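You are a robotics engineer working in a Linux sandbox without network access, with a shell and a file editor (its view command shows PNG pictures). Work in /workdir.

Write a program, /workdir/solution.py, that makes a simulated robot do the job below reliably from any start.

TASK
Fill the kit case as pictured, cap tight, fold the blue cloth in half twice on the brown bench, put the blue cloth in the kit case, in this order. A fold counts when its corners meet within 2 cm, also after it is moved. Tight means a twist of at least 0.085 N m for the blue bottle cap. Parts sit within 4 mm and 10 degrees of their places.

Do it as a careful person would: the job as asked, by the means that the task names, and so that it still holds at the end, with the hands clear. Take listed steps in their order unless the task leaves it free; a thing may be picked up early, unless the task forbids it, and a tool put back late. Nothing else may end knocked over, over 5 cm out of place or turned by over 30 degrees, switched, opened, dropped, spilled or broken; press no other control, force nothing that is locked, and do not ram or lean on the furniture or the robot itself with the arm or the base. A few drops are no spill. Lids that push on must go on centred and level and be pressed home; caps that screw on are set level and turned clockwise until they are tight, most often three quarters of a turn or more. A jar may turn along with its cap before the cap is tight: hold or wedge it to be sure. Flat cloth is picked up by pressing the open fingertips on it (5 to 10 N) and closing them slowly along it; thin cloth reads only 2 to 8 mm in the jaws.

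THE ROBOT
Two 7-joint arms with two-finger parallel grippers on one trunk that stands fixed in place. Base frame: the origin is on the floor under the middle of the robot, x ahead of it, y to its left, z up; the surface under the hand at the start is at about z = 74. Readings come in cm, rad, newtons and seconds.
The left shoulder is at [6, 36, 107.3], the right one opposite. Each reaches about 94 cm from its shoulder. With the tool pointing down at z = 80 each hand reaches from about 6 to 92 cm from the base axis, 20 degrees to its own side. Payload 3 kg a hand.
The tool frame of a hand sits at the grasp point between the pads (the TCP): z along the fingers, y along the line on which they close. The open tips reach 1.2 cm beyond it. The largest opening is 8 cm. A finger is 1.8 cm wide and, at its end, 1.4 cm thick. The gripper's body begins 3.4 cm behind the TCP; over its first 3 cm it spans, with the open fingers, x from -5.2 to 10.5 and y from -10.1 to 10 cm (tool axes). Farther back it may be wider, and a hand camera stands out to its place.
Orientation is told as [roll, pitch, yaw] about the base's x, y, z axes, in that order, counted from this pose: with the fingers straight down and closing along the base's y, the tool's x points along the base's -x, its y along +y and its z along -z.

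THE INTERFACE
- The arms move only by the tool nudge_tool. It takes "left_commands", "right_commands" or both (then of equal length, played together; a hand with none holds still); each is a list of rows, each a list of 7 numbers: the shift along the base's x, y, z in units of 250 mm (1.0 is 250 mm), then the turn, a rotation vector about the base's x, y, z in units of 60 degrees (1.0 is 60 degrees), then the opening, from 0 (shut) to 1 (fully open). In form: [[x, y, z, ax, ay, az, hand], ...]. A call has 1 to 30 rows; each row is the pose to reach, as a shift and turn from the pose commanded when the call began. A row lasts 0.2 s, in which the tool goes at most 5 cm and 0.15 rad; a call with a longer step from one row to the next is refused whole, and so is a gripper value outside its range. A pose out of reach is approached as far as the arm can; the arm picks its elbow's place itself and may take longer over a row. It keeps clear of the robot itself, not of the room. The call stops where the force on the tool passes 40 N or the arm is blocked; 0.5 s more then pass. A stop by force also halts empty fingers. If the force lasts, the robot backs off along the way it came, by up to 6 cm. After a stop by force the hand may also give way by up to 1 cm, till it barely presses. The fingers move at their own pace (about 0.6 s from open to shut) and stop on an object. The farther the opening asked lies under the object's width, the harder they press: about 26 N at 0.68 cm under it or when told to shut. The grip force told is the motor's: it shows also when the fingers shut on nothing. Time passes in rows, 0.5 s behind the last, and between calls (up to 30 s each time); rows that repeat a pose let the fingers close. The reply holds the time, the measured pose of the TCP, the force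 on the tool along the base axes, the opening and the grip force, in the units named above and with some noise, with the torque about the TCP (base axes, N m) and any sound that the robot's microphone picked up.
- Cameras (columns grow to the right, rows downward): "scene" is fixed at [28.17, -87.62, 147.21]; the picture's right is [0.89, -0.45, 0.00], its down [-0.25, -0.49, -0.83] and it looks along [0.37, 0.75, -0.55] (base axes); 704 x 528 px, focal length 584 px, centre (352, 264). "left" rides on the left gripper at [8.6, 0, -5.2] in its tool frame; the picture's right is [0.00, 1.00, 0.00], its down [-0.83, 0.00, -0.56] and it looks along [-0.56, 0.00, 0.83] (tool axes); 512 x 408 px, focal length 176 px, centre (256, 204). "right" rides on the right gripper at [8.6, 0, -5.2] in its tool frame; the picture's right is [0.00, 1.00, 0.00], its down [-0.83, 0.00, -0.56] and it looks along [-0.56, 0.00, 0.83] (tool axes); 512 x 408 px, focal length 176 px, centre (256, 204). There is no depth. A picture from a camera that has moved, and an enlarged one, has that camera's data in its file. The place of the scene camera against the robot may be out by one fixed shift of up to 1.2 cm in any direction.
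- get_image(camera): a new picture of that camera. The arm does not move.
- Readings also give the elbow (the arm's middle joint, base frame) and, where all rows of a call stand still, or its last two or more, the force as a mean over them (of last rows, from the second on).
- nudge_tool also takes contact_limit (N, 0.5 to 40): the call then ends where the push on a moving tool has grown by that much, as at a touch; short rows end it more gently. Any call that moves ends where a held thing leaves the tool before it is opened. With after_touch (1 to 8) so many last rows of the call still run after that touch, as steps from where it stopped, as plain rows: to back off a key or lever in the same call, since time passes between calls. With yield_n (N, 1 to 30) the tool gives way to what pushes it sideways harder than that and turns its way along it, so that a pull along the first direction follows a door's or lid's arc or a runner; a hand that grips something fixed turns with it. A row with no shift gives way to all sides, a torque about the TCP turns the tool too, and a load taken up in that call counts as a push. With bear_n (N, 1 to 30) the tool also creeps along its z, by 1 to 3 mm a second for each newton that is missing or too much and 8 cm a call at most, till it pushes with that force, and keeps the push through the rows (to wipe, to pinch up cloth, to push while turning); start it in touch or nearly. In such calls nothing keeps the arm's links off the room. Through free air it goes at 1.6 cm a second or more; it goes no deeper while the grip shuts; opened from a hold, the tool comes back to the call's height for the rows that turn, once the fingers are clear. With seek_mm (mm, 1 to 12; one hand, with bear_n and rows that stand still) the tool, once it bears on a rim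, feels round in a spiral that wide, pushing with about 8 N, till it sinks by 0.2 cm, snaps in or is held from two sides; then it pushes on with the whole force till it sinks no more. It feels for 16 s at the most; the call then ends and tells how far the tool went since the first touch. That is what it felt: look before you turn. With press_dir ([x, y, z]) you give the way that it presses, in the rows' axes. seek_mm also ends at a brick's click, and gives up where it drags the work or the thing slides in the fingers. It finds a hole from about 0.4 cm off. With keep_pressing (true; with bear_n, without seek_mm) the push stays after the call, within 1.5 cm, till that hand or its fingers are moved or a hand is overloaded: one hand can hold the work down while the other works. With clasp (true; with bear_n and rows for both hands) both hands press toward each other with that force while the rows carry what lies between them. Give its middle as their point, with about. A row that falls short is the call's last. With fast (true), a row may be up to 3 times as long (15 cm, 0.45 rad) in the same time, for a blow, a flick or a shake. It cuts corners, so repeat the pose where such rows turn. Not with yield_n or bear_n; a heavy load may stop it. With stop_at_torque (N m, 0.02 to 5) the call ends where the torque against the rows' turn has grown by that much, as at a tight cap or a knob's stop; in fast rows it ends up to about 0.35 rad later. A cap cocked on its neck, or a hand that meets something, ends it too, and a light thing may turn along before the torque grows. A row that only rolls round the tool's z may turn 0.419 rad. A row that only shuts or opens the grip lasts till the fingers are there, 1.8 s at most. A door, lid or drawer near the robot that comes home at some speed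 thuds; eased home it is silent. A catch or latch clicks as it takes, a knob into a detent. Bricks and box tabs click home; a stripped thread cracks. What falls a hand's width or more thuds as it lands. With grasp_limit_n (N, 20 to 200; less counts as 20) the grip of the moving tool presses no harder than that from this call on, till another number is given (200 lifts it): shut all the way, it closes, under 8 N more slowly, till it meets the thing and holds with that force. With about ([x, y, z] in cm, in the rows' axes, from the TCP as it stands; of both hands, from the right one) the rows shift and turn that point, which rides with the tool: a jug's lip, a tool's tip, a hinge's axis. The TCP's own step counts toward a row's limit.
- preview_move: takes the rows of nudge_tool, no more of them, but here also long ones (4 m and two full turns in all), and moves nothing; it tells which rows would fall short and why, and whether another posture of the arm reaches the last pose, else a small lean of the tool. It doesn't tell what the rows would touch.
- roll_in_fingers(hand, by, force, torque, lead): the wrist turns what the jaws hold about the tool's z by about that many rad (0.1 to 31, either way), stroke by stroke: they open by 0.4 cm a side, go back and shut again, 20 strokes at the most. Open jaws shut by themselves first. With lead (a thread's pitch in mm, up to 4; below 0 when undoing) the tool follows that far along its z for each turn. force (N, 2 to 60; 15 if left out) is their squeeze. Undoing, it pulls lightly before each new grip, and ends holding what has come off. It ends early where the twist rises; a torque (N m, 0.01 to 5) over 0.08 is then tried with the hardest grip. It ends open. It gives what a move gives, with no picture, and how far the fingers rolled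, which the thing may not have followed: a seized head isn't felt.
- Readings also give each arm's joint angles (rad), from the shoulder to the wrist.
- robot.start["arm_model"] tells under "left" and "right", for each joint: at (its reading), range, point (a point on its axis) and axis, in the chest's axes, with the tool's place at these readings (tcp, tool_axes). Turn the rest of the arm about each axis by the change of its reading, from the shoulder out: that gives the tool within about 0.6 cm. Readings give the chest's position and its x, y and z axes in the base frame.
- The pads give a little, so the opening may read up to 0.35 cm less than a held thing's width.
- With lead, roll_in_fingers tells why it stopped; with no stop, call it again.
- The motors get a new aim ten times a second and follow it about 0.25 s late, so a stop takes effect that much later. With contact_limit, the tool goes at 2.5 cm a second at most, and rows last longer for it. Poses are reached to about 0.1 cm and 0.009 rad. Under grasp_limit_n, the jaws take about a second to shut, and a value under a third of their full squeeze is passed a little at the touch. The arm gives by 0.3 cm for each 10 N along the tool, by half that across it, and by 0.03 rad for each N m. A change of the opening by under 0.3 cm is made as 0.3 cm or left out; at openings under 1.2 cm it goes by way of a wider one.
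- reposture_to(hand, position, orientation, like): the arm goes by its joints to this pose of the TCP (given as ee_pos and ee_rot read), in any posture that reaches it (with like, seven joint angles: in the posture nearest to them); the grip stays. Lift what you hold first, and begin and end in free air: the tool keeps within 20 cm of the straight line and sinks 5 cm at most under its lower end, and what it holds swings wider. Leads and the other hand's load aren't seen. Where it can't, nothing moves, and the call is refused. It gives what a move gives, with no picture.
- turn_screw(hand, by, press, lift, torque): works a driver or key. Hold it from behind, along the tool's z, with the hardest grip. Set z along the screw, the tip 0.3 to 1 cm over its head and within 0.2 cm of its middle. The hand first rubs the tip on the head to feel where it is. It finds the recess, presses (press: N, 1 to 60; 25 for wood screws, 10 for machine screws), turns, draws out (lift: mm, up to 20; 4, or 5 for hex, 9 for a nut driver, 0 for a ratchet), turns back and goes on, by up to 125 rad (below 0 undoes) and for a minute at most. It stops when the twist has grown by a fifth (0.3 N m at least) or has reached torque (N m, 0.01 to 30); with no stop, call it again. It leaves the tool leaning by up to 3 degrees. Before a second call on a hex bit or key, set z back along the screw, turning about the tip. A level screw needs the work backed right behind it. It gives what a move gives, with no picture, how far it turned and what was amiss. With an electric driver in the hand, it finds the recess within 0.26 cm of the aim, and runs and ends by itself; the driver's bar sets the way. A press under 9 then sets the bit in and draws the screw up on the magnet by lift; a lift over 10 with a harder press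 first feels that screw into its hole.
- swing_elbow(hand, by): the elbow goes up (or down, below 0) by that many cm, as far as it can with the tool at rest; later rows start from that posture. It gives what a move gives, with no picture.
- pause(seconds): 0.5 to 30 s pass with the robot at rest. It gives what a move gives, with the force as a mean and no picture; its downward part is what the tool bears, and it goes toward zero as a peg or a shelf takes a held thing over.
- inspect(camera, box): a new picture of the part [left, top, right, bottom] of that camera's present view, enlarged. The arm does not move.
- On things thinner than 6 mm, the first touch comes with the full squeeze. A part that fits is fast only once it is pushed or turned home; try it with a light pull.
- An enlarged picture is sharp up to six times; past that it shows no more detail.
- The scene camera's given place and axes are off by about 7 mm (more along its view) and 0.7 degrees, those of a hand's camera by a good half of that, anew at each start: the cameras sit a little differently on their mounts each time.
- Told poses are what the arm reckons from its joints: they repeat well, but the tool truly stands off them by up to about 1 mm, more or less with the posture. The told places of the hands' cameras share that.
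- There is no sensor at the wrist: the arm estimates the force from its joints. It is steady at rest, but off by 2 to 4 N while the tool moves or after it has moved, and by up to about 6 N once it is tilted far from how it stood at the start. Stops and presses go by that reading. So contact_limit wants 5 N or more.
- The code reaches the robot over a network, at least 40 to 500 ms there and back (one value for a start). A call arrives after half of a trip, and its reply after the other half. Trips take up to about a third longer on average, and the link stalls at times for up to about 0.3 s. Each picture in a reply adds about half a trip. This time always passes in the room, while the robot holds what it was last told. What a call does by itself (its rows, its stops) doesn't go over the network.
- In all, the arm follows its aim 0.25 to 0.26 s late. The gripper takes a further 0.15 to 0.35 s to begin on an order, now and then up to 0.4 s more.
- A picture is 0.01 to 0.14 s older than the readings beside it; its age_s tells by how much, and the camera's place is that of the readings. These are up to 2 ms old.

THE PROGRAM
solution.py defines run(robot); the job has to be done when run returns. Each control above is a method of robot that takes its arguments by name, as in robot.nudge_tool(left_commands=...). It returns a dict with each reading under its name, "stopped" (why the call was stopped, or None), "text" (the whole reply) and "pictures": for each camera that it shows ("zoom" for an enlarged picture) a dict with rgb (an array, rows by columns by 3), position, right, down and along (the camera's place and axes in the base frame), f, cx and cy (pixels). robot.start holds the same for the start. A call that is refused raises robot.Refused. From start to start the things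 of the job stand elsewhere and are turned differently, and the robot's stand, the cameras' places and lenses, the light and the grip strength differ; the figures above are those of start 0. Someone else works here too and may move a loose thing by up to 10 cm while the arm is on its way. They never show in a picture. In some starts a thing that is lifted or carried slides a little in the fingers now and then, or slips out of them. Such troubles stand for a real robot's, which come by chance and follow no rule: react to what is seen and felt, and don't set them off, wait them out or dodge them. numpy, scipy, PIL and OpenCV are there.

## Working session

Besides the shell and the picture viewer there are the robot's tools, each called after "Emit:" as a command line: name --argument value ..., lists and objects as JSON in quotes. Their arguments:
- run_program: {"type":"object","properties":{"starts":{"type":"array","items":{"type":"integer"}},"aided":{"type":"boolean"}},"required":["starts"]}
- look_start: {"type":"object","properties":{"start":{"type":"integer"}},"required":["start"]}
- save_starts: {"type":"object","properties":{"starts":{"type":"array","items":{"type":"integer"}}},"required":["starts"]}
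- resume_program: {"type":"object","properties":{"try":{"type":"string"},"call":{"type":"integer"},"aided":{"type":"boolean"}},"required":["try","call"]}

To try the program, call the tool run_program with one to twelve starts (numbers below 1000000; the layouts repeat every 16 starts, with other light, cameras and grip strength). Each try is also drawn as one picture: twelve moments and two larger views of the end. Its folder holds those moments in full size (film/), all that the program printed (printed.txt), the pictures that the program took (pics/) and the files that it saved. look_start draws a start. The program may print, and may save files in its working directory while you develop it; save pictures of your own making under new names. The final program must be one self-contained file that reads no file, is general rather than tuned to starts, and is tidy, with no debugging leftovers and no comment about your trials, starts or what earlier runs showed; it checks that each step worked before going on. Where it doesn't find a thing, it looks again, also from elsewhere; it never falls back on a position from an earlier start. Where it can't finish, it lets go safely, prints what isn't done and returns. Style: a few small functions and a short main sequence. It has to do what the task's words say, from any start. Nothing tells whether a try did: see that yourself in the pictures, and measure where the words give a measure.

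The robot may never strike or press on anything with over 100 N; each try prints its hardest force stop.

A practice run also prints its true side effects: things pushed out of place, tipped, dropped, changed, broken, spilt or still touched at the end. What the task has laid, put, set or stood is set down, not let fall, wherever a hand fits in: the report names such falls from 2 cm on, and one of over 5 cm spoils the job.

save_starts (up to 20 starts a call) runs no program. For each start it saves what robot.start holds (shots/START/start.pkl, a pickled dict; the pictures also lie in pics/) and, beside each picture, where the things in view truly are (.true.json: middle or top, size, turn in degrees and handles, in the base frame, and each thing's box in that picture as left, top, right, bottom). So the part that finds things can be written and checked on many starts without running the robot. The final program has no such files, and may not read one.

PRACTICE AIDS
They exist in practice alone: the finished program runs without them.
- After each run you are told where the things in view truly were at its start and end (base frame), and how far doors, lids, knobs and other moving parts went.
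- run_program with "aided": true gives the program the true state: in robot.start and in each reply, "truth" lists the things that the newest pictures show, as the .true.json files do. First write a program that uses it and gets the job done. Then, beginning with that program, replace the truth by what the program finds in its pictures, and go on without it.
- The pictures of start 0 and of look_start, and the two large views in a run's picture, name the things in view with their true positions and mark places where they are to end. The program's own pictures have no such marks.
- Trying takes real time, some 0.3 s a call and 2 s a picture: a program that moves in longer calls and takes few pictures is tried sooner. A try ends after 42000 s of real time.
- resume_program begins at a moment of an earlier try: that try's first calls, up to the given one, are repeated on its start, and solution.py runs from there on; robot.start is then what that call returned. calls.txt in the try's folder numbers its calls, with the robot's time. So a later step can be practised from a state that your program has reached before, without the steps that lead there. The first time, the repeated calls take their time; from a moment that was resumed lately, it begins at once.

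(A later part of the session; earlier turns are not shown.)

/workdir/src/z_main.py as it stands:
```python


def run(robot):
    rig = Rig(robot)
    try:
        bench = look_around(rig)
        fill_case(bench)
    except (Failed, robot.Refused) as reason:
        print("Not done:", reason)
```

```bash
cd /workdir; cat dev/lib0.py dev/f1.py dev/f6.py; cd src; cat a_head.py b_see.py c_rig.py d_kit.py z_main.py ../dev/dbg.py > ../solution.py; python3 -m pyflakes ../solution.py 2>&1 | head
```

```text
import time, json
import numpy as np, cv2
from scipy.spatial.transform import Rotation as Rot

DOWN = Rot.from_matrix(np.diag([-1., 1., -1.]))
UP = np.array([0., 0., 1.])
def facing(yaw, lean=0.):
    return Rot.from_euler('yz', [lean, yaw], degrees=True) * DOWN
def P(xy, z): return np.array([xy[0], xy[1], z], float)

class Rig:
    def __init__(s, robot):
        s.robot, s.state = robot, robot.start
        s.opening = {h: (0. if s.state[h+'_finger_force'] > 5 else s.state[h+'_width']) for h in ('left', 'right')}
        s.truth = {}
        s.aim = {h: (s.pos(h), s.rot(h)) for h in s.opening}
        s.note(robot.start)
    def note(s, r):
        for t in r.get('truth') or []:
            if 'centre' in t: s.truth[t['name']] = t
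    def call(s, name, **kw):
        r = getattr(s.robot, name)(**kw)
        if 'left_ee_pos' in r: s.state = r
        s.note(r)
        return r
    def pos(s, h): return np.array(s.state[h+'_ee_pos'])
    def rot(s, h): return Rot.from_euler('xyz', s.state[h+'_ee_rot']) * DOWN
    def force(s, h): return np.array(s.state[h+'_contact_force'])
    def move(s, paths, step=4.5, turn=0.14, hold=0, rows=1, **opt):
        tracks = {h: [(*s.aim[h], s.opening[h])] for h in paths}
        for i in range(len(next(iter(paths.values())))):
            goals = {h: tuple(a if b is None else b for a, b in zip(tracks[h][-1], paths[h][i])) for h in paths}
            n = rows
            for h, (p, r, o) in goals.items():
                p0, r0, _ = tracks[h][-1]
                n = max(n, np.linalg.norm(p-p0)/step, (r*r0.inv()).magnitude()/turn)
            n = int(np.ceil(n))
            for h, (p, r, o) in goals.items():
                p0, r0, o0 = tracks[h][-1]
                rv = (r*r0.inv()).as_rotvec()
                tracks[h] += [(p0+(p-p0)*k/n, Rot.from_rotvec(rv*k/n)*r0, o0+(o-o0)*k/n) for k in range(1, n+1)]
        for h in tracks: tracks[h] += [tracks[h][-1]]*hold
        N = len(next(iter(tracks.values())))
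        for a in range(0, N-1, 30):
            cmd = {}
            for h, t in tracks.items():
                p0, r0, _ = t[a]
                cmd[h+'_commands'] = [[*map(float, (p-p0)/25), *map(float, (r*r0.inv()).as_rotvec()/(np.pi/3)), float(np.clip(o/8, 0, 1))] for p, r, o in t[a+1:a+31]]
                s.opening[h] = t[min(a+30, N-1)][2]; s.aim[h] = t[min(a+30, N-1)][:2]
            r = s.call('nudge_tool', **cmd, **opt)
            miss = max(np.linalg.norm(s.pos(h)-t[min(a+30, N-1)][0]) for h, t in tracks.items())
            if miss > .6 and not r['stopped'] and not opt: print('SHORT %.1f' % miss, s.extra())
            if r['stopped'] or 'bear_n' in opt or 'out of reach' in r['text']:
                for h in tracks: s.aim[h] = (s.pos(h), s.rot(h))
            if r['stopped']:
                print('STOP', r['clock'], r['stopped'].replace('the force on the tool passed its limit','FORCE')[:110]); break
        return r
    def go(s, h, p=None, r=None, o=None, **opt):
        return s.move({h: [(p, r, o)]}, **opt)
    def extra(s):
        known = ('_ee_', '_contact', '_moment', '_width', '_finger', '_joint', '_elbow', 'chest', 'clock', 'joints allow', 'stops so', '_mean')
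        return [l[:260] for l in s.state['text'].split('\n') if not any(k in l.split(':')[0] for k in known)]
    def show(s, tag, hands=('left', 'right')):
        r = s.state
        known = ('_ee_', '_contact', '_moment', '_width', '_finger', '_joint', '_elbow', 'chest', 'clock', 'joints allow', 'stopped', 'stops so', '_mean')
        extra = [l for l in r['text'].split('\n') if not any(k in l.split(':')[0] for k in known)]
        print(tag, r['clock'], ' | '.join(f"{h[0]} {r[h+'_ee_pos']} F{r[h+'_contact_force']} w{r[h+'_width']} g{r[h+'_finger_force']}" for h in hands), (r['stopped'] or '')[:90], extra or '')
    def zoom(s, cam, point, half):
        c = s.robot.start['pictures'].get(cam) if cam == 'scene' else None
        if c is None:
            if not hasattr(s, 'sc'): s.sc = s.call('get_image', camera='scene')['pictures']['scene']
            c = s.sc
        d = np.asarray(point)-c['position']; z = d@c['along']
        u, v, w = c['cx']+c['f']*(d@c['right'])/z, c['cy']+c['f']*(d@c['down'])/z, max(59, c['f']*half/z)
        return s.call('inspect', camera=cam, box=[int(max(0,u-w)), int(max(0,v-.75*w)), int(min(704,u+w)), int(min(528,v+.75*w))])

import os, builtins
VAR = int(os.getcwd().split('start')[-1].split('_')[0])//16
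_log = open('log.txt', 'w')
def print(*a): builtins.print(*a, file=_log, flush=True)
X, Y = np.array([1., 0]), np.array([0, 1.])
SG = {'left': 1, 'right': -1}
def dirn(a): return np.array([np.cos(np.radians(a)), np.sin(np.radians(a))])
def ang(v): return np.degrees(np.arctan2(v[1], v[0]))
def setup(robot):
    global g, case, E
    g = Rig(robot)
    if 'kit case' not in g.truth: g.call('get_image', camera='scene')
    case = np.array(g.truth['kit case']['centre'][:2]); E = case[0]-19
def C(k='own_corners'): return np.array(g.truth['blue cloth'][k])[:, :2]
def Z(h): g.call('inspect', camera=h, box=[96,60,416,315])
def T(tag):
    t = g.truth['blue cloth']; c = np.array(t['own_corners'])
    print(tag, ' '.join('%.1f,%.1f,%.1f' % tuple(p-(0,0,74)) for p in c), 'top', t['top_z'], t['lies_open'], 'spread %.1f' % max(np.linalg.norm(p-q) for p in c for q in c))
def W(tag):
    r = g.state
    print(tag, r['clock'], ' | '.join(f"z{r[h+'_ee_pos'][2]} F{r[h+'_contact_force']} w{r[h+'_width']}" for h in SG))

def press(a, R, O, depth=.12, top=76., z=75.27):
    g.move({h: [(P(a[h], top+k), R[h], O) for k in (6, 4, 3, 2, 1, 0)] for h in a})
    g.move({h: [(P(a[h], z), R[h], O)] for h in a}, step=.15, hold=1)
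    return {h: g.pos(h)[2]-depth for h in a}
def fold1(xf=7, yc=30, ahead=5.6, stagger=0):
    e, O, s = -0.4, 4.5, 2.5
    nl, nr, fr, fl = C()
    v = (nl-nr)/np.linalg.norm(nl-nr); u = np.array([v[1], -v[0]]); y = ang(u)
    R = {h: facing(y-90*SG[h]) for h in SG}
    a = {'left': nl+(e+O/2)*u-s*v, 'right': nr+(e+O/2)*u+s*v}
    g.move({h: [(P(a[h], 95), R[h], O)] for h in a})
    z = press(a, R, O)
    g.move({h: [(P(a[h], z[h]), None, O)]+[(P(a[h]+u*O/2*k/10, z[h]), None, O*(1-k/10)) for k in range(1, 11)] for h in a}, hold=3)
    L = 27.2; half = np.linalg.norm(a['left']-a['right'])/2; m0 = (a['left']+a['right'])/2+u*O/2
    def pair(pts, o=0, **kw):
        g.move({h: [(P(m+sg*half*dirn(yy+90), 75.3+z), Rot.from_euler('yz', [t, yy], degrees=True)*facing(-90*sg), o) for m, z, yy, t in pts] for h, sg in SG.items()}, **kw)
    m1 = np.array([E+xf-2, case[1]+yc])
    pair([(m0,3,y,0), (m0+4*u,15,y,0), (m0+4*u,L+1.5,y,0), (m1, L+1.5, 0, 0)], step=2.5, hold=3)
    if min(g.state[h+'_width'] for h in a) < .12: W('lost'); return False
    pair([(m1+2*X,L,0,0), (m1+11*X,L-4,0,0), (m1+24*X,L-17,0,0)], step=2)
    g.call('get_image', camera='left'); c = C()
    H = 3.
    yy = ang(c[3]-c[2])-90; m2 = (c[2]+c[3])/2+ahead*X+stagger*Y
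    pair([(m2+x*X, z, yy, t) for x, z, t in [(8,7.5,15),(3,5,30),(0,H,30)]], step=1.5)
    pair([(m2-3*X, H, yy, 30)], o=6, rows=2, hold=2)
    pair([(m2-3*X, 12, yy, 0)], o=6, step=2)
    g.call('get_image', camera='left'); T('fold1')
    return True
def unit(v): return v/np.linalg.norm(v)
def S2(tag):
    t = g.truth['blue cloth']; c = np.array(t['own_corners'])[[3, 0, 1, 2]]; d = c[1:]-c[0]
    print(tag, 'x', *['%4.1f' % v for v in d[:, 0]], ' y', *['%4.1f' % v for v in d[:, 1]], ' z', *['%3.1f' % v for v in d[:, 2]], 'top %.1f' % (t['top_z']-74), t['lies_open'], 'SP %.1f' % max(np.linalg.norm(p-q) for p in c for q in c))
def pitch(d, f): return Rot.from_rotvec(np.cross(UP, P(d, 0))*np.radians(f))
def pinch(e, d, R, O, tilt, depth=.12, gap=.4, z=75.25):
    a = {h: e[h]+(O/2-gap)*d for h in e}
    z = press(a, {h: pitch(d, -tilt)*R[h] for h in e}, O, depth, z=z)
    g.move({h: [(P(a[h]+d*O/2*k/10, z[h]), None, O*(1-k/10)) for k in range(11)]+[(None, None, 0)]*2+[(P(a[h]+d*O/2, z[h]+.2), None, 0)] for h in e}, hold=1)
    if g.state['stopped']: g.move({h: [(None, None, 0)] for h in e}, hold=3)
    print('  shut', *[g.state[h+'_width'] for h in e])
    return {h: a[h]+d*O/2 for h in e}
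def tip(xy, z, R, o=0): return (P(xy, 74+z)-1.25*R.apply([0, 0, 1]), R, o)
def arc(M, d, r, R, pts):
    g.move({h: [tip(M[h]-d*r*np.cos(np.radians(t)), .4+r*np.sin(np.radians(t)), pitch(d, f)*R[h]) for t, f in pts] for h in M}, step=1.5)
def release(d, R):
    p = {h: g.aim[h][0] for h in R}
    g.move({h: [(p[h]+P(d*2, .2), R[h], 4)] for h in R}, rows=4, hold=2)
    g.move({h: [(P(p[h][:2]+d*k, z), None, 4) for k, z in ((4, 76.4), (4, 79), (-2, 86))] for h in R}, step=1.2)
def fold1s(O=4.5, s=3.5, more=(-1.6, -.2), wide=.4, xc=5, yc=32):
    nl, nr, fr, fl = C(); v = unit(nl-nr); u = np.array([v[1], -v[0]])
    R = {h: facing(ang(u)-90*SG[h]) for h in SG}
    e = {'left': nl-s*v, 'right': nr+s*v}
    g.move({h: [(P(e[h], 95), R[h], O)] for h in e})
    a = pinch(e, u, R, O, 1., .08, z=75.27); half = np.linalg.norm(a['left']-a['right'])/2; r = 15.15-(O-.4)
    m = np.array([E+xc, case[1]+yc])
    g.move({h: [tip(a[h], 3, R[h]), tip(m+SG[h]*half*Y+X, 5, facing(-90*SG[h])), tip(m+SG[h]*half*Y-2*X, r-.5, facing(-90*SG[h]))] for h in a}, step=1.5)
    g.call('get_image', camera='left'); c = C(); v = unit(c[3]-c[2]); u = np.array([v[1], -v[0]])
    print('  far', c[3].round(1), c[2].round(1))
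    R = {h: facing(ang(u)-90*SG[h]) for h in SG}
    M = {h: (c[2]+c[3])/2+SG[h]*(half+wide)*v-(15.15-m)*u for h, m in zip(SG, more)}
    arc(M, u, r-.5, R, ((90, 0), (110, 10), (130, 25), (150, 25), (165, 20), (177, 10)))
    release(u, R); Z('left'); c = C()
    print('f1err', (c[0]-c[3]).round(1), (c[1]-c[2]).round(1), np.array(g.truth['blue cloth']['own_corners'])[:2, 2], g.truth['blue cloth']['top_z'])
def flip(s=8, O=5, more=0):
    h = 'right'
    c = C(); v = unit(c[3]-c[2]); u = np.array([v[1], -v[0]]); R = {h: facing(ang(u))}
    e = c[2]-s*u+v*min(0, (c[1]-c[2])@v/2); M = {h: (c[2]+c[3])/2-s*u}
    g.move({'left': [(P((E+15, 55), 100), facing(-45), 8)], h: [(P(e, 88), R[h], O)]})
    pinch({h: e}, v, R, O, 2.5, .15); r = 15.15-(O-.4)
    arc(M, v, r-.5, R, ((15, 0), (30, 0), (50, 0), (70, 0), (90, 0)))
    arc({h: M[h]+more*v}, v, r-.5, R, ((110, 10), (130, 25), (150, 25), (165, 20), (176, 10)))
    release(v, R); g.go(h, P(M[h]+7*v+4*u, 86), None, 8); Z(h); S2('fold2')
def carry2(kind, *par):
    h = 'right'
    k = C('corners'); mid = k.mean(0); w = unit(C().mean(0)-mid); y = ang(w)-45; u, v = dirn(y), dirn(y+90); t = C().mean(0)
    if kind in ('corner', 'vertex', 'M'):
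        d = {'corner': -w, 'vertex': w, 'M': dirn(y-45)}[kind]; t = t if kind == 'corner' else k[np.argmin(k@d)]
        R = facing((ang(d)+90) % 180-90); a, b = t+d*(par[0]-3.5), t+d*par[0]
        z = press({h: a}, {h: R}, 8, .05, top=76., z=75.15)[h]
        g.move({h: [(P(a, z), None, 8), (P(b, z), None, 8)]+[(P(b, z), None, 8*(1-k/14)) for k in range(1, 15)]}, step=.5, hold=3)
    else:
        O, s = par
        d, e = {'end': (-v, u*(t@u-s)+v*(k@v).max()), 'crease': (v, u*(t@u-s)+v*(k@v).min())}[kind]
        R = facing(y); b = pinch({h: e}, d, {h: R}, O, 18/O, .15)[h]
    Z(h); S2('  grip')
    end = b+case-(4.5, 0)-mid; L = 2*(mid-b)@d+4
    g.move({h: [tip(b, 3, R), tip(b+d*4, L+5, R), tip(end+d*6, L+5, R)]}, step=1.5); g.zoom('scene', g.pos(h)-8*UP, 18)
    g.move({h: [tip(end+d*6, L-1, R), tip(end+d*2, 5, R), tip(end, 1, R)]}, step=1.2)
    g.move({h: [tip(end-d*(1 if len(par) > 1 else 0), 1, R, 4)]}, rows=4, hold=2)
    g.move({h: [tip(end-d, 6, R, 4), (P(case-(1, 0), 88), facing(0), 8)]}, step=1.5); Z(h); S2('case ')

def pat(floor=0):
    h = 'right'; k = C('corners'); t = C().mean(0); t = t+unit(k.mean(0)-t)*2
    R = facing(0)
    g.move({h: [(P(t, z+floor), R, 1.5) for z in (82, 80, 79, 78, 77, 76.5, 76, 75.7, 75.55)]}, hold=5)
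    g.move({h: [(P(t, 78+floor), R, 1.5), (P(k.mean(0)+4*X, 88), R, 8)]}, step=2); Z(h); S2('  pat')
def carry3(kind, O, s, phi, H):
    h = 'right'
    k = C('corners'); mid = k.mean(0); c = C(); t = c.mean(0)
    y = min((ang(k[i]-k[i-1]) for i in range(4)), key=abs); u, v = dirn(y), dirn(y+90)
    d, e, y0, x = {'end': (-v, u*(t@u-s)+v*(c@v).max(), y, 7.5-s), 'free': (-u, v*(t@v-s)+u*(c@u).max(), y-90, s-7.5)}[kind]
    R = facing(y0); b = pinch({h: e}, d, {h: R}, O, 20/(O+1.4), .12, z=75.3)[h]
    Z(h); S2('  grip')
    L = 15.5-(O-.4); end = case+(x-3, L-8.3); R1 = facing(0)
    g.move({h: [tip(b, 3, R), tip(b+d*4, L+5, R), tip(end-Y*(L+1), L+5, R1)]}, step=1.5); g.zoom('scene', g.pos(h)-8*UP, 18)
    g.move({h: [tip(end-Y*(L+1), L+1.5, R1), tip(end-Y*L*.55, L-2, pitch(Y, phi)*R1), tip(end-Y*1.5, 4.5, pitch(Y, phi)*R1), tip(end, H, pitch(Y, phi)*R1)]}, step=1.2)
    g.move({h: [tip(end+Y*1.5, H+.1+.03*phi, pitch(Y, phi)*R1, 4)]}, rows=4, hold=2)
    g.move({h: [tip(end+Y*2, 6, R1, 4), (P(case-(1, 0), 88), R1, 8)]}, step=1.5); Z(h); S2('case ')
python3.13: No module named pyflakes
```

Emit:
run_program --starts '[209,211,214,215,216,218]' --aided true

```text
start 209: the program ran to its end; ended at 565 s after 283 calls; force stops 0; side effects: none; picture: runs/035_start209/film.png
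truly, at the start (base frame, cm): silver dip bottle middle [55.4, 30.1, 77.6], turned 78.0 degrees; red polish pot middle [65.5, 22.0, 76.1], turned 85.0 degrees; round brush middle [71.9, 18.4, 79.2], turned 70.0 degrees; blue bottle cap middle [52.2, 22.5, 74.8], turned 43.0 degrees; white pot lid middle [76.3, 31.2, 74.5], turned -166.0 degrees; blue cloth middle [60.6, -1.2, 74.0], its own corners [[44.3, 13.9, 74.1], [45.5, -16.3, 74.1], [75.9, -15.7, 74.1], [74.7, 14.5, 74.1]], 100% lying open; brown bench top [79.0, -2.0, 74.0], turned -90.0 degrees; kit case top [61.0, -32.0, 74.4], turned -90.0 degrees; kit case middle [64.0, -32.0, 75.5], turned -90.0 degrees; brush block middle [71.9, 18.4, 75.2], turned -110.0 degrees
truly, at the end (base frame, cm): silver dip bottle middle [74.6, -25.4, 78.0], turned 26.0 degrees; red polish pot middle [74.6, -32.4, 76.5], turned 115.0 degrees; round brush middle [74.5, -38.9, 79.1], turned -157.0 degrees; blue bottle cap middle [74.6, -25.4, 81.0], turned -174.0 degrees; white pot lid middle [74.6, -32.4, 78.5], turned -122.0 degrees; blue cloth middle [60.6, -1.2, 74.0], its own corners [[44.5, 13.9, 74.1], [45.5, -16.3, 74.1], [75.9, -15.7, 74.1], [74.5, 14.5, 74.1]], 100% lying open; brown bench top [79.0, -2.0, 74.0], turned -90.0 degrees; kit case top [61.1, -31.9, 74.4], turned -90.0 degrees; kit case middle [64.1, -31.9, 75.5], turned -90.0 degrees; care kit leaflet middle [99.2, -2.8, 87.3], turned -89.0 degrees

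start 211: the program ran to its end; ended at 462 s after 243 calls; force stops 0; side effects: none; picture: runs/035_start211/film.png
truly, at the start (base frame, cm): silver dip bottle middle [39.7, 26.0, 77.6], turned 147.0 degrees; red polish pot middle [69.7, 16.3, 76.2], turned 85.0 degrees; round brush middle [51.9, 34.3, 79.2], turned 119.0 degrees; blue bottle cap middle [64.9, 40.7, 74.8], turned 70.0 degrees; white pot lid middle [40.7, 39.2, 74.5], turned 68.0 degrees; blue cloth middle [57.2, 5.3, 74.0], its own corners [[40.7, 20.2, 74.1], [42.4, -10.0, 74.1], [72.7, -9.0, 74.1], [71.1, 21.2, 74.1]], 100% lying open; brown bench top [64.0, 3.0, 74.0], turned -90.0 degrees; kit case top [46.0, -27.0, 74.4], turned -90.0 degrees; brush block middle [51.9, 34.3, 75.2], turned -61.0 degrees; kit case middle [49.0, -27.0, 75.5], turned -90.0 degrees; care kit leaflet middle [83.7, -9.0, 87.3], turned -94.0 degrees
truly, at the end (base frame, cm): silver dip bottle middle [59.4, -20.5, 78.0], turned 93.0 degrees; red polish pot middle [59.3, -27.4, 76.5], turned 114.0 degrees; round brush middle [59.2, -34.0, 79.1], turned 149.0 degrees; blue bottle cap middle [59.4, -20.5, 81.0], turned -164.0 degrees; white pot lid middle [59.3, -27.4, 78.5], turned 98.0 degrees; blue cloth middle [57.2, 5.3, 74.0], its own corners [[40.7, 20.2, 74.1], [42.4, -10.0, 74.1], [72.7, -9.0, 74.1], [71.1, 21.2, 74.1]], 100% lying open; brown bench top [64.0, 3.0, 74.0], turned -90.0 degrees; kit case top [45.9, -26.9, 74.4], turned -90.0 degrees; kit case middle [48.9, -26.9, 75.5], turned -90.0 degrees; care kit leaflet middle [83.7, -9.0, 87.3], turned -94.0 degrees; brush block middle [51.9, 34.3, 75.2], turned -61.0 degrees

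start 214: the program ran to its end; ended at 382 s after 205 calls; force stops 0; side effects: none; picture: runs/035_start214/film.png
truly, at the start (base frame, cm): silver dip bottle middle [42.4, 17.3, 77.6], turned 95.0 degrees; red polish pot middle [47.6, 25.9, 76.1], turned 19.0 degrees; round brush middle [65.8, 28.8, 79.2], turned 113.0 degrees; blue bottle cap middle [33.7, 19.5, 74.8], turned 112.0 degrees; white pot lid middle [74.7, 17.6, 74.5], turned -156.0 degrees; blue cloth middle [42.4, -1.1, 74.0], its own corners [[26.3, 14.2, 74.1], [27.2, -16.0, 74.1], [57.5, -15.8, 74.1], [56.7, 14.5, 74.1]], 100% lying open; brown bench top [59.0, -2.0, 74.0], turned -90.0 degrees; kit case top [41.0, -32.0, 74.4], turned -90.0 degrees; brush block middle [65.8, 28.8, 75.2], turned -67.0 degrees; kit case middle [44.0, -32.0, 75.5], turned -90.0 degrees; care kit leaflet middle [77.3, -9.7, 87.3], turned -85.0 degrees
truly, at the end (base frame, cm): silver dip bottle middle [54.6, -25.6, 78.0], turned 32.0 degrees; red polish pot middle [54.4, -32.5, 76.5], turned 46.0 degrees; round brush middle [54.4, -38.9, 79.1], turned 137.0 degrees; blue bottle cap middle [54.6, -25.6, 81.0], turned -130.0 degrees; white pot lid middle [54.4, -32.5, 78.5], turned -36.0 degrees; blue cloth middle [42.4, -1.1, 74.0], its own corners [[26.3, 14.2, 74.1], [27.2, -16.0, 74.1], [57.5, -15.8, 74.1], [56.7, 14.5, 74.1]], 100% lying open; brown bench top [59.0, -2.0, 74.0], turned -90.0 degrees; kit case top [41.0, -31.9, 74.4], turned -90.0 degrees; kit case middle [44.0, -31.9, 75.5], turned -90.0 degrees; care kit leaflet middle [77.4, -9.9, 87.3], turned -85.0 degrees

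start 215: the program ran to its end; ended at 398 s after 274 calls; force stops 0; side effects: none; picture: runs/035_start215/film.png
truly, at the start (base frame, cm): silver dip bottle middle [37.9, 48.3, 77.6], turned 138.0 degrees; red polish pot middle [33.7, 35.4, 76.1], turned 39.0 degrees; round brush middle [59.0, 23.6, 79.2], turned 81.0 degrees; blue bottle cap middle [48.4, 21.5, 74.8], turned -63.0 degrees; white pot lid middle [31.5, 24.7, 74.5], turned -101.0 degrees; blue cloth middle [36.0, 3.5, 74.0], its own corners [[19.8, 18.6, 74.1], [20.9, -11.6, 74.1], [51.3, -11.0, 74.1], [50.1, 19.2, 74.1]], 100% lying open; brown bench top [54.0, 3.0, 74.0], turned -90.0 degrees; kit case top [36.0, -27.0, 74.4], turned -90.0 degrees; brush block middle [59.0, 23.6, 75.2], turned -99.0 degrees; kit case middle [39.0, -27.0, 75.5], turned -90.0 degrees; care kit leaflet middle [76.8, -5.4, 87.3], turned -91.0 degrees
truly, at the end (base frame, cm): silver dip bottle middle [49.5, -20.5, 78.0], turned 76.0 degrees; red polish pot middle [33.7, 35.4, 76.1], turned 39.0 degrees; round brush middle [59.0, 23.6, 79.2], turned 81.0 degrees; blue bottle cap middle [49.5, -20.5, 81.0], turned 49.0 degrees; white pot lid middle [31.5, 24.7, 74.5], turned -101.0 degrees; blue cloth middle [36.0, 3.5, 74.0], its own corners [[19.8, 18.6, 74.1], [20.9, -11.6, 74.1], [51.3, -11.0, 74.1], [50.1, 19.2, 74.1]], 100% lying open; brown bench top [54.0, 3.0, 74.0], turned -90.0 degrees; kit case top [36.0, -27.0, 74.4], turned -90.0 degrees; brush block middle [59.0, 23.6, 75.2], turned -99.0 degrees; kit case middle [39.0, -27.0, 75.5], turned -90.0 degrees

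start 216: the program ran to its end; ended at 434 s after 237 calls; force stops 0; side effects: none; picture: runs/035_start216/film.png
truly, at the start (base frame, cm): silver dip bottle middle [47.5, 26.4, 77.6], turned -97.0 degrees; red polish pot middle [53.3, 19.0, 76.1], turned 121.0 degrees; round brush middle [74.3, 18.1, 79.2], turned 71.0 degrees; blue bottle cap middle [42.1, 16.7, 74.8], turned 82.0 degrees; white pot lid middle [69.8, 35.3, 74.5], turned 95.0 degrees; blue cloth middle [56.9, -2.9, 74.0], its own corners [[41.0, 12.6, 74.1], [41.5, -17.7, 74.1], [71.9, -17.8, 74.1], [71.4, 12.5, 74.1]], 100% lying open; brown bench top [69.0, -2.0, 74.0], turned -90.0 degrees; kit case top [51.0, -32.0, 74.4], turned -90.0 degrees; kit case middle [54.0, -32.0, 75.5], turned -90.0 degrees; care kit leaflet middle [87.7, -13.6, 87.3], turned -102.0 degrees; brush block middle [74.3, 18.1, 75.2], turned -109.0 degrees
truly, at the end (base frame, cm): silver dip bottle middle [64.6, -25.5, 78.0], turned -175.0 degrees; red polish pot middle [64.5, -32.4, 76.5], turned 154.0 degrees; round brush middle [64.4, -39.0, 79.1], turned 104.0 degrees; blue bottle cap middle [64.6, -25.5, 81.0], turned -145.0 degrees; white pot lid middle [64.5, -32.4, 78.5], turned 125.0 degrees; blue cloth middle [56.9, -2.9, 74.0], its own corners [[41.0, 12.6, 74.1], [41.5, -17.7, 74.1], [71.9, -17.8, 74.1], [71.4, 12.5, 74.1]], 100% lying open; brown bench top [69.0, -2.0, 74.0], turned -90.0 degrees; kit case top [51.1, -32.0, 74.4], turned -90.0 degrees; kit case middle [54.1, -32.0, 75.5], turned -90.0 degrees; care kit leaflet middle [87.7, -13.6, 87.3], turned -102.0 degrees

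start 218: the program ran to its end; ended at 511 s after 239 calls; force stops 0; side effects: none; picture: runs/035_start218/film.png
truly, at the start (base frame, cm): silver dip bottle middle [39.0, 36.7, 77.6], turned -144.0 degrees; red polish pot middle [48.9, 32.5, 76.1], turned -74.0 degrees; round brush middle [51.5, 39.3, 79.2], turned 96.0 degrees; blue bottle cap middle [42.9, 53.5, 74.8], turned 52.0 degrees; white pot lid middle [35.7, 28.6, 74.5], turned -115.0 degrees; blue cloth middle [53.0, 6.7, 74.0], its own corners [[36.9, 22.0, 74.1], [37.7, -8.2, 74.1], [68.1, -8.0, 74.1], [67.3, 22.2, 74.1]], 100% lying open; brown bench top [64.0, 8.0, 74.0], turned -90.0 degrees; kit case top [46.0, -22.0, 74.4], turned -90.0 degrees; kit case middle [49.0, -22.0, 75.5], turned -90.0 degrees; brush block middle [51.5, 39.3, 75.2], turned -84.0 degrees
truly, at the end (base frame, cm): silver dip bottle middle [59.6, -15.4, 78.0], turned -54.0 degrees; red polish pot middle [59.5, -22.4, 76.5], turned -90.0 degrees; round brush middle [59.5, -29.0, 79.1], turned 128.0 degrees; blue bottle cap middle [59.6, -15.4, 81.0], turned -8.0 degrees; white pot lid middle [59.5, -22.4, 78.5], turned -85.0 degrees; blue cloth middle [53.0, 6.7, 74.0], its own corners [[36.9, 22.0, 74.1], [37.7, -8.2, 74.1], [68.1, -8.0, 74.1], [67.3, 22.2, 74.1]], 100% lying open; brown bench top [64.0, 8.0, 74.0], turned -90.0 degrees; kit case middle [49.1, -22.0, 75.5], turned -90.0 degrees; brush block middle [51.5, 39.3, 75.2], turned -84.0 degrees; care kit leaflet middle [82.1, 19.5, 87.3], turned -103.0 degrees
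```

```bash
cd /workdir; for s in 209 211 214 215 216 218; do echo "== $s"; cut -c1-170 runs/035_start$s/log.txt; done
```

```text
== 209
72 locate #40 left bottle [-0.04 -0.1 ] 0 
106 locate #58 right bottle [-0.02  0.11] 60 
126   inhand [ 0.03 -0.02 -0.02] tilt 0
131   seat [78.79] [ 0.02  0.07 -0.01]
144 locate #78 right cap [-0.    0.12] 45 
166   inhand [ 0.11  0.06 -0.01] tilt 1
174   seat [82.98 82.09] [-0.01  0.15  0.01]
234 locate #119 left pot [ 0.01 -0.14] 0 
266 locate #136 right pot [0.02 0.11] 60 
290   inhand [0.1  0.06 0.01] tilt 1
294   seat [78.43] [-0.07 -0.05 -0.02]
311 locate #157 left lid [-0.01 -0.1 ] -15 
349 locate #175 right lid [0.02 0.09] 60 
369   inhand [ 0.09  0.07 -0.11] tilt 0
372   seat [79.57] [ 0.01  0.02 -0.  ]
372   #185 heard: snap
390 locate #192 left brush [-0.04 -0.1 ] 0 
412   left brush [52.7, 16.8, 74.7] tilt 89 yaw 93.0
423 locate #209 right brush [4.73 0.43] 3.328301465208284 LYING -177
437 locate #214 left brush [4.71 0.69] 5.9954443258976085 LYING -174
492 locate #241 left brush [-0.11 -0.13] 0 
520 locate #255 right brush [-0.11  0.03] 60 
542   inhand [-0.04  0.02  0.  ] tilt 0
556   seat [83.23 83.2  80.82] [-0.05 -0.17 -0.01]
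== 211
96 locate #49 right bottle [-0.01 -0.07] 60 
116   inhand [-0.05 -0.06 -0.05] tilt 1
119   seat [78.9] [0.04 0.14 0.02]
135 locate #70 left cap [-0.06 -0.04] 0 
171 locate #88 right cap [-0.06 -0.09] 60 
191   inhand [-0.08 -0.03  0.02] tilt 0
193   seat [82.1] [ 0.02 -0.03 -0.02]
252 locate #127 left pot [-0.03 -0.02] 0 
283 locate #143 right pot [-0.01 -0.07] 60 
306   inhand [-0.11 -0.05 -0.03] tilt 1
310   seat [78.42] [-0.07  0.04  0.03]
324 locate #165 left lid [-0.12 -0.04] 0 
358 locate #183 right lid [-0.04 -0.05] 60 
380   inhand [-0.09  0.03 -0.01] tilt 0
382   seat [79.61] [ 0.06 -0.04  0.  ]
382   #196 heard: snap
397 locate #203 left brush [-0.11  0.02] 0 
427 locate #221 right brush [-0.08 -0.2 ] 60 
443   inhand [-0.18  0.03  0.01] tilt 0
454   seat [83.23 83.3  80.88] [ 0.05 -0.1  -0.04]
== 214
64 locate #35 right bottle [ 0.02 -0.  ] 60 
82   inhand [-0.05 -0.06  0.  ] tilt 0
86   seat [78.83] [ 0.04 -0.01  0.  ]
99 locate #53 right cap [-0.01 -0.07] 60 
120   inhand [-0.04 -0.06  0.  ] tilt 1
122   seat [82.14] [ 0.   -0.09 -0.  ]
179 locate #91 right pot [-0.03 -0.02] 60 
202   inhand [0.03 0.02 0.  ] tilt 0
206   seat [78.48] [ 0.   -0.03  0.01]
222 locate #112 left lid [0.02 0.02] -90 
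254 locate #125 right lid [ 0.01 -0.08] 60 
278   inhand [-0.09 -0.03  0.06] tilt 0
290   seat [79.97 79.94 79.61] [ 0.03 -0.06  0.07]
290   #150 heard: snap
306 locate #157 left brush [-0.04  0.01] 0 
335 locate #172 right brush [-0.05 -0.02] 60 
357   inhand [-0.12 -0.02 -0.01] tilt 0
374   seat [83.27 83.29 83.25 83.27 80.87] [ 0.15 -0.01  0.01]
== 215
39   #25 left hand out of reach, approached as far as the arm can: row 3 (row 3: the arm would meet the robot's body; short by 0.4 cm and 0.105 rad)
40   #27 left hand out of reach, approached as far as the arm can: row 23 (row 23: joint 4, 7 at its end (1 is at the shoulder); short by 0.2 cm and 0.07 rad)
55 locate #34 left bottle [-0.02 -0.06] 0 
88 locate #52 right bottle [-0.01 -0.03] 60 
104   inhand [-0.07  0.   -0.02] tilt 0
108   seat [78.77] [-0.04 -0.   -0.05]
120 locate #69 right cap [-0.02 -0.07] 60 
140   inhand [-0.11  0.09 -0.04] tilt 0
214   inhand [0.04 0.09 0.01] tilt 0
220 Trying again: the cap does not go home.
240 locate #168 right cap [ 0.03 -0.02] 60 
260   inhand [-0.2   0.06 -0.12] tilt 0
262   seat [82.04] [-0.01  0.05 -0.12]
319 locate #206 left pot [ 0.01 -0.08] 0 
319   #207 left hand out of reach, approached as far as the arm can: row 4 (row 4: the arm would meet the robot's body; short by 0.8 cm and 0.0 rad)
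322   #208 left hand out of reach, approached as far as the arm can: row 1 (row 1: the arm would meet the robot's body; short by 3.2 cm and 0.0 rad)
322   #209 left hand out of reach, approached as far as the arm can: row 1 (row 1: the arm would meet the robot's body; short by 1.0 cm and 0.0 rad)
323   #210 left hand out of reach, approached as far as the arm can: row 1 (row 1: the arm would meet the robot's body; short by 1.0 cm and 0.0 rad)
324   #211 left hand out of reach, approached as far as the arm can: row 1 (row 1: the arm would meet the robot's body; short by 1.0 cm and 0.0 rad)
326 Trying again: the pot is not in the fingers.
334 locate #218 left pot [ 0.05 -0.08] 0 
334   #219 left hand out of reach, approached as far as the arm can: row 4 (row 4: the arm would meet the robot's body; short by 1.0 cm and 0.0 rad)
335   #220 left hand out of reach, approached as far as the arm can: row 1 (row 1: the arm would meet the robot's body; short by 3.2 cm and 0.0 rad)
336   #221 left hand out of reach, approached as far as the arm can: row 1 (row 1: the arm would meet the robot's body; short by 1.0 cm and 0.0 rad)
337   #222 left hand out of reach, approached as far as the arm can: row 1 (row 1: the arm would meet the robot's body; short by 1.0 cm and 0.0 rad)
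338   #223 left hand out of reach, approached as far as the arm can: row 1 (row 1: the arm would meet the robot's body; short by 1.0 cm and 0.0 rad)
340 Trying again: the pot is not in the fingers.
347 locate #230 left pot [ 0.02 -0.08] 0 
347   #231 left hand out of reach, approached as far as the arm can: row 4 (row 4: the arm would meet the robot's body; short by 1.1 cm and 0.0 rad)
349   #232 left hand out of reach, approached as far as the arm can: row 1 (row 1: the arm would meet the robot's body; short by 3.3 cm and 0.0 rad)
350   #233 left hand out of reach, approached as far as the arm can: row 1 (row 1: the arm would meet the robot's body; short by 0.9 cm and 0.0 rad)
351   #234 left hand out of reach, approached as far as the arm can: row 1 (row 1: the arm would meet the robot's body; short by 0.9 cm and 0.0 rad)
351   #235 left hand out of reach, approached as far as the arm can: row 1 (row 1: the arm would meet the robot's body; short by 0.9 cm and 0.0 rad)
354 Trying again: the pot is not in the fingers.
361 locate #242 left pot [-0.01 -0.06] 0 
361   #243 left hand out of reach, approached as far as the arm can: row 4 (row 4: the arm would meet the robot's body; short by 1.7 cm and 0.0 rad)
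363   #244 left hand out of reach, approached as far as the arm can: row 1 (row 1: the arm would meet the robot's body; short by 3.5 cm and 0.0 rad)
364   #245 left hand out of reach, approached as far as the arm can: row 1 (row 1: the arm would meet the robot's body; short by 1.0 cm and 0.0 rad)
364   #246 left hand out of reach, approached as far as the arm can: row 1 (row 1: the arm would meet the robot's body; short by 1.0 cm and 0.0 rad)
365   #247 left hand out of reach, approached as far as the arm can: row 1 (row 1: the arm would meet the robot's body; short by 1.0 cm and 0.0 rad)
368 Trying again: the pot is not in the fingers.
375 locate #254 left pot [ 0.01 -0.08] 0 
375   #255 left hand out of reach, approached as far as the arm can: row 4 (row 4: the arm would meet the robot's body; short by 1.4 cm and 0.0 rad)
377   #256 left hand out of reach, approached as far as the arm can: row 1 (row 1: the arm would meet the robot's body; short by 3.4 cm and 0.0 rad)
378   #257 left hand out of reach, approached as far as the arm can: row 1 (row 1: the arm would meet the robot's body; short by 0.9 cm and 0.0 rad)
379   #258 left hand out of reach, approached as far as the arm can: row 1 (row 1: the arm would meet the robot's body; short by 0.9 cm and 0.0 rad)
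380   #259 left hand out of reach, approached as far as the arm can: row 1 (row 1: the arm would meet the robot's body; short by 0.9 cm and 0.0 rad)
382 Trying again: the pot is not in the fingers.
389 locate #266 left pot [ 0.03 -0.08] 0 
389   #267 left hand out of reach, approached as far as the arm can: row 4 (row 4: the arm would meet the robot's body; short by 0.7 cm and 0.0 rad)
391   #268 left hand out of reach, approached as far as the arm can: row 1 (row 1: the arm would meet the robot's body; short by 3.2 cm and 0.0 rad)
392   #269 left hand out of reach, approached as far as the arm can: row 1 (row 1: the arm would meet the robot's body; short by 1.0 cm and 0.0 rad)
392   #270 left hand out of reach, approached as far as the arm can: row 1 (row 1: the arm would meet the robot's body; short by 1.0 cm and 0.0 rad)
393   #271 left hand out of reach, approached as far as the arm can: row 1 (row 1: the arm would meet the robot's body; short by 1.0 cm and 0.0 rad)
396 Trying again: the pot is not in the fingers.
398 Not done: the pot is not in its place
== 216
78 locate #41 right bottle [-0.05  0.  ] 75 
100   inhand [ 0.02 -0.01  0.03] tilt 0
104   seat [78.81] [0.04 0.1  0.01]
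117 locate #62 right cap [-0.07 -0.05] 45 
138   inhand [ 0.02  0.01 -0.11] tilt 0
141   seat [82.17] [ 0.04 -0.04 -0.01]
198 locate #97 right pot [-0.04  0.01] 60 
220   inhand [ 0.05 -0.03  0.02] tilt 1
224   seat [78.48] [ 0.13 -0.06  0.01]
240 locate #116 left lid [-0.16 -0.03] 0 
276 locate #134 right lid [-0.1   0.02] 60 
299   inhand [-0.03  0.03 -0.02] tilt 1
301   seat [79.55] [ 0.02  0.06 -0.02]
301   #147 heard: snap
319 locate #154 left brush [-0.17 -0.06] 0 
352 locate #172 right brush [-0.05 -0.1 ] 60 
374   inhand [-0.11  0.03  0.  ] tilt 0
426   seat [83.36 83.38 83.35 83.34 83.34 83.34 83.32 83.32 83.32 83.32 80.94] [ 0.2  -0.09 -0.04]
== 218
78 locate #40 left bottle [-0.01  0.02] 0 
113 locate #56 right bottle [-0.05 -0.  ] 60 
136   inhand [ 0.02  0.04 -0.  ] tilt 0
140   seat [78.75] [ 0.03  0.14 -0.  ]
157 locate #77 left cap [-0.05 -0.  ] 0 
195 locate #93 right cap [-0.02  0.04] 60 
217   inhand [0.03 0.02 0.01] tilt 1
220   seat [82.17] [ 0.02 -0.03  0.02]
266   tight False [ 59.59 -15.4   81.59]
304 locate #137 left pot [-0.    0.03] 45 
337 locate #152 right pot [-0.04  0.04] 60 
358   inhand [ 0.01 -0.01  0.22] tilt 0
362   seat [78.67] [ 0.   -0.01  0.19]
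376 locate #168 right lid [-0.12  0.05] 60 
402   inhand [-0.06  0.06  0.06] tilt 0
412   seat [80.01 79.62] [0.07 0.06 0.02]
412   #188 heard: snap
429 locate #195 left brush [-0.03  0.02] 0 
464 locate #213 right brush [-0.12 -0.04] 60 
489   inhand [-0.08 -0.05 -0.03] tilt 1
502   seat [83.37 83.36 80.98] [ 0.02 -0.15 -0.01]
```

```bash
cd /workdir; ls runs/035_start215; head -c 1500 runs/035_start215/calls.txt; echo; sed -n 70,140p runs/035_start215/calls.txt | cut -c1-200; cat dev/pp.py
```

```text
calls.txt
film
film.png
log.txt
pics
printed.txt
solution.py
1 2.6 s nudge_tool
2 5.2 s nudge_tool
3 5.3 s inspect
4 8.8 s nudge_tool
5 8.9 s inspect
6 11.0 s nudge_tool
7 11.1 s inspect
8 14.6 s nudge_tool
9 14.6 s inspect
10 18.1 s nudge_tool
11 18.2 s inspect
12 20.3 s nudge_tool
13 20.4 s inspect
14 24.1 s nudge_tool
15 24.2 s inspect
16 27.9 s nudge_tool
17 31.2 s nudge_tool
18 31.3 s inspect
19 33.7 s nudge_tool
20 33.8 s inspect
21 36.7 s nudge_tool
22 36.8 s inspect
23 39.0 s nudge_tool
24 39.1 s inspect
25 40.5 s nudge_tool
26 40.6 s inspect
27 45.9 s nudge_tool
28 46.0 s inspect
29 49.5 s nudge_tool
30 49.5 s inspect
31 51.8 s nudge_tool
32 51.9 s inspect
33 55.0 s nudge_tool
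34 55.1 s inspect
35 57.2 s nudge_tool
36 61.2 s nudge_tool
37 62.0 s nudge_tool
38 62.8 s nudge_tool
39 63.6 s nudge_tool
40 65.3 s nudge_tool
41 68.5 s nudge_tool
42 70.0 s nudge_tool
43 70.8 s nudge_tool
44 71.6 s nudge_tool
45 72.4 s nudge_tool
46 73.9 s nudge_tool
47 75.9 s nudge_tool
48 77.7 s nudge_tool
49 77.8 s inspect
50 81.1 s nudge_tool
51 87.5 s nudge_tool
52 87.6 s inspect
53 89.1 s nudge_tool
54 93.1 s nudge_tool
55 93.9 s nudge_tool
56 94.7 s nudge_tool
57 96.1 s nudge_tool
58 102.4 s nudge_tool
59 103.3 s nudge_tool
60 104.1 s nudge_tool
61 104.2 s inspect
62 107.8 s nudge_tool
63 110.0 s nudge_tool
64 111.8 s nudge_tool
65 111.9 s inspect
66 115.3 s nudge_tool
67 115.4 s inspect
68 119.7 s nudge_tool
69 119.8 s inspect
70 121.8 s nudge_tool
71 127.0 s nudge_tool
72 127.8 s nudge_tool
73 128.6 s nudge_tool
74 129.4 s nudge_tool
75 131.1 
70 121.8 s nudge_tool
71 127.0 s nudge_tool
72 127.8 s nudge_tool
73 128.6 s nudge_tool
74 129.4 s nudge_tool
75 131.1 s nudge_tool
76 137.0 s nudge_tool
77 137.8 s nudge_tool
78 138.6 s nudge_tool
79 139.4 s nudge_tool
80 140.2 s nudge_tool
81 140.3 s inspect
82 142.0 s nudge_tool
83 142.8 s nudge_tool
84 143.6 s nudge_tool
85 144.4 s nudge_tool
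86 145.2 s nudge_tool
87 146.4 s nudge_tool
88 147.2 s nudge_tool
89 148.0 s nudge_tool
90 148.8 s nudge_tool
91 149.6 s nudge_tool
92 150.9 s nudge_tool
93 151.7 s nudge_tool
94 152.5 s nudge_tool
95 153.3 s nudge_tool
96 154.2 s nudge_tool
97 155.4 s nudge_tool
98 156.2 s nudge_tool
99 157.0 s nudge_tool
100 157.8 s nudge_tool
101 158.6 s nudge_tool
102 160.0 s nudge_tool
103 160.8 s nudge_tool
104 161.6 s nudge_tool
105 162.4 s nudge_tool
106 163.6 s nudge_tool
107 164.5 s nudge_tool
108 165.3 s nudge_tool
109 166.1 s nudge_tool
110 166.9 s nudge_tool
111 168.2 s nudge_tool
112 169.1 s nudge_tool
113 170.0 s nudge_tool
114 171.3 s nudge_tool
115 172.1 s nudge_tool
116 172.9 s nudge_tool
117 173.7 s nudge_tool
118 174.5 s nudge_tool
119 175.9 s nudge_tool
120 176.9 s nudge_tool
121 177.7 s nudge_tool
122 178.5 s nudge_tool
123 179.3 s nudge_tool
124 180.5 s nudge_tool
125 181.3 s nudge_tool
126 182.3 s nudge_tool
127 183.1 s nudge_tool
128 183.9 s nudge_tool
129 185.1 s nudge_tool
130 185.9 s nudge_tool
131 186.8 s nudge_tool
132 188.0 s nudge_tool
133 188.8 s nudge_tool
134 189.6 s nudge_tool
135 190.9 s nudge_tool
136 191.7 s nudge_tool
137 192.5 s nudge_tool
138 193.3 s nudge_tool
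139 194.1 s nudge_tool
140 195.5 s nudge_tool
import sys,glob,cv2,numpy as np
W=int(sys.argv[1]); cols=1600//W; ims=[]
for a in sys.argv[2:]:
    r,k=a.split(':')
    d=glob.glob(f'/workdir/runs/{r.replace("_","_start")}')[0]
    for i in k.split(','):
        if i[0]=='f': f=sorted(glob.glob(d+'/film/*.png')+glob.glob(d+'/film/*.jpg'))[int(i[1:])]
        else:
            calls=[l.split() for l in open(d+'/calls.txt')]; n=sum(1 for c in calls if int(c[0])<=int(i) and c[-1] in('inspect','get_image'))
            f=[f for f in sorted(glob.glob(d+'/pics/*.png'),key=lambda f:int(f.split('/')[-1].split('_')[0])) if '/000_' not in f][n-1]
        im=cv2.resize(cv2.imread(f),(W,W*4//5),interpolation=cv2.INTER_AREA); cv2.putText(im,r+':'+i,(3,14),0,.5,(0,255,255),1); ims.append(im)
cols=min(cols,len(ims))
while len(ims)%cols: ims.append(ims[0]*0)
cv2.imwrite('/workdir/tmp/a.png',np.vstack([np.hstack(ims[i:i+cols]) for i in range(0,len(ims),cols)]))
```

View /workdir/runs/035_start215/film.png

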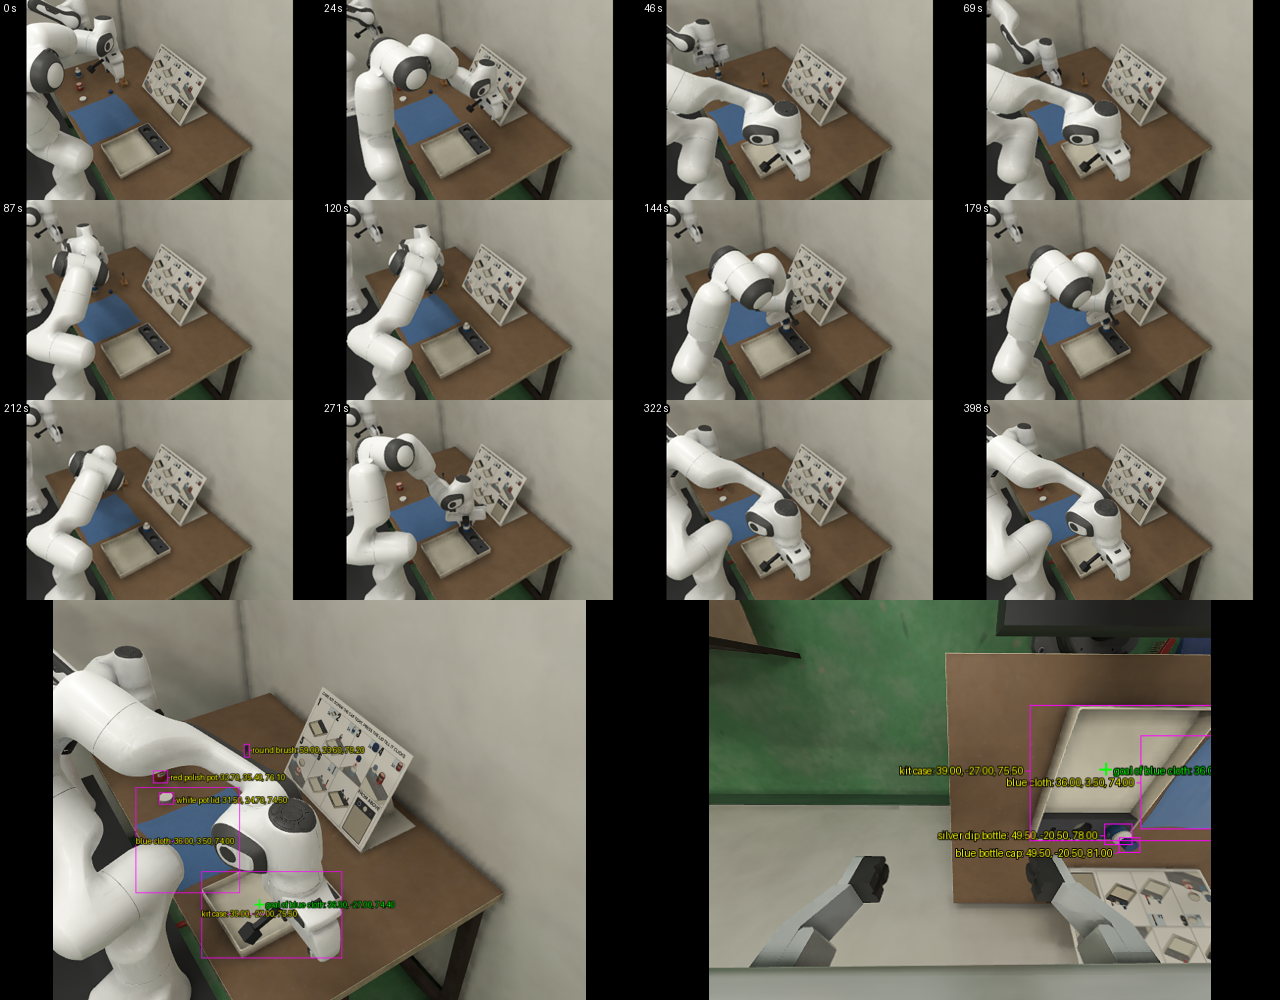

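```bash
cd /workdir; sed -n 190,212p runs/035_start209/calls.txt | tr '\n' ';'; python3 dev/pp.py 400 035_209:192,207,209,214,241,255,f9,f10
```

```text
190 385.6 s nudge_tool;191 390.5 s nudge_tool;192 390.7 s inspect;193 392.9 s nudge_tool;194 396.2 s nudge_tool;195 397.2 s nudge_tool;196 398.4 s nudge_tool;197 399.9 s nudge_tool;198 402.7 s nudge_tool;199 403.6 s nudge_tool;200 404.5 s nudge_tool;201 405.4 s nudge_tool;202 406.4 s nudge_tool;203 408.0 s nudge_tool;204 410.3 s nudge_tool;205 412.0 s nudge_tool;206 412.2 s inspect;207 416.6 s nudge_tool;208 422.8 s nudge_tool;209 423.0 s inspect;210 429.1 s nudge_tool;211 433.4 s nudge_tool;212 433.7 s inspect;
```

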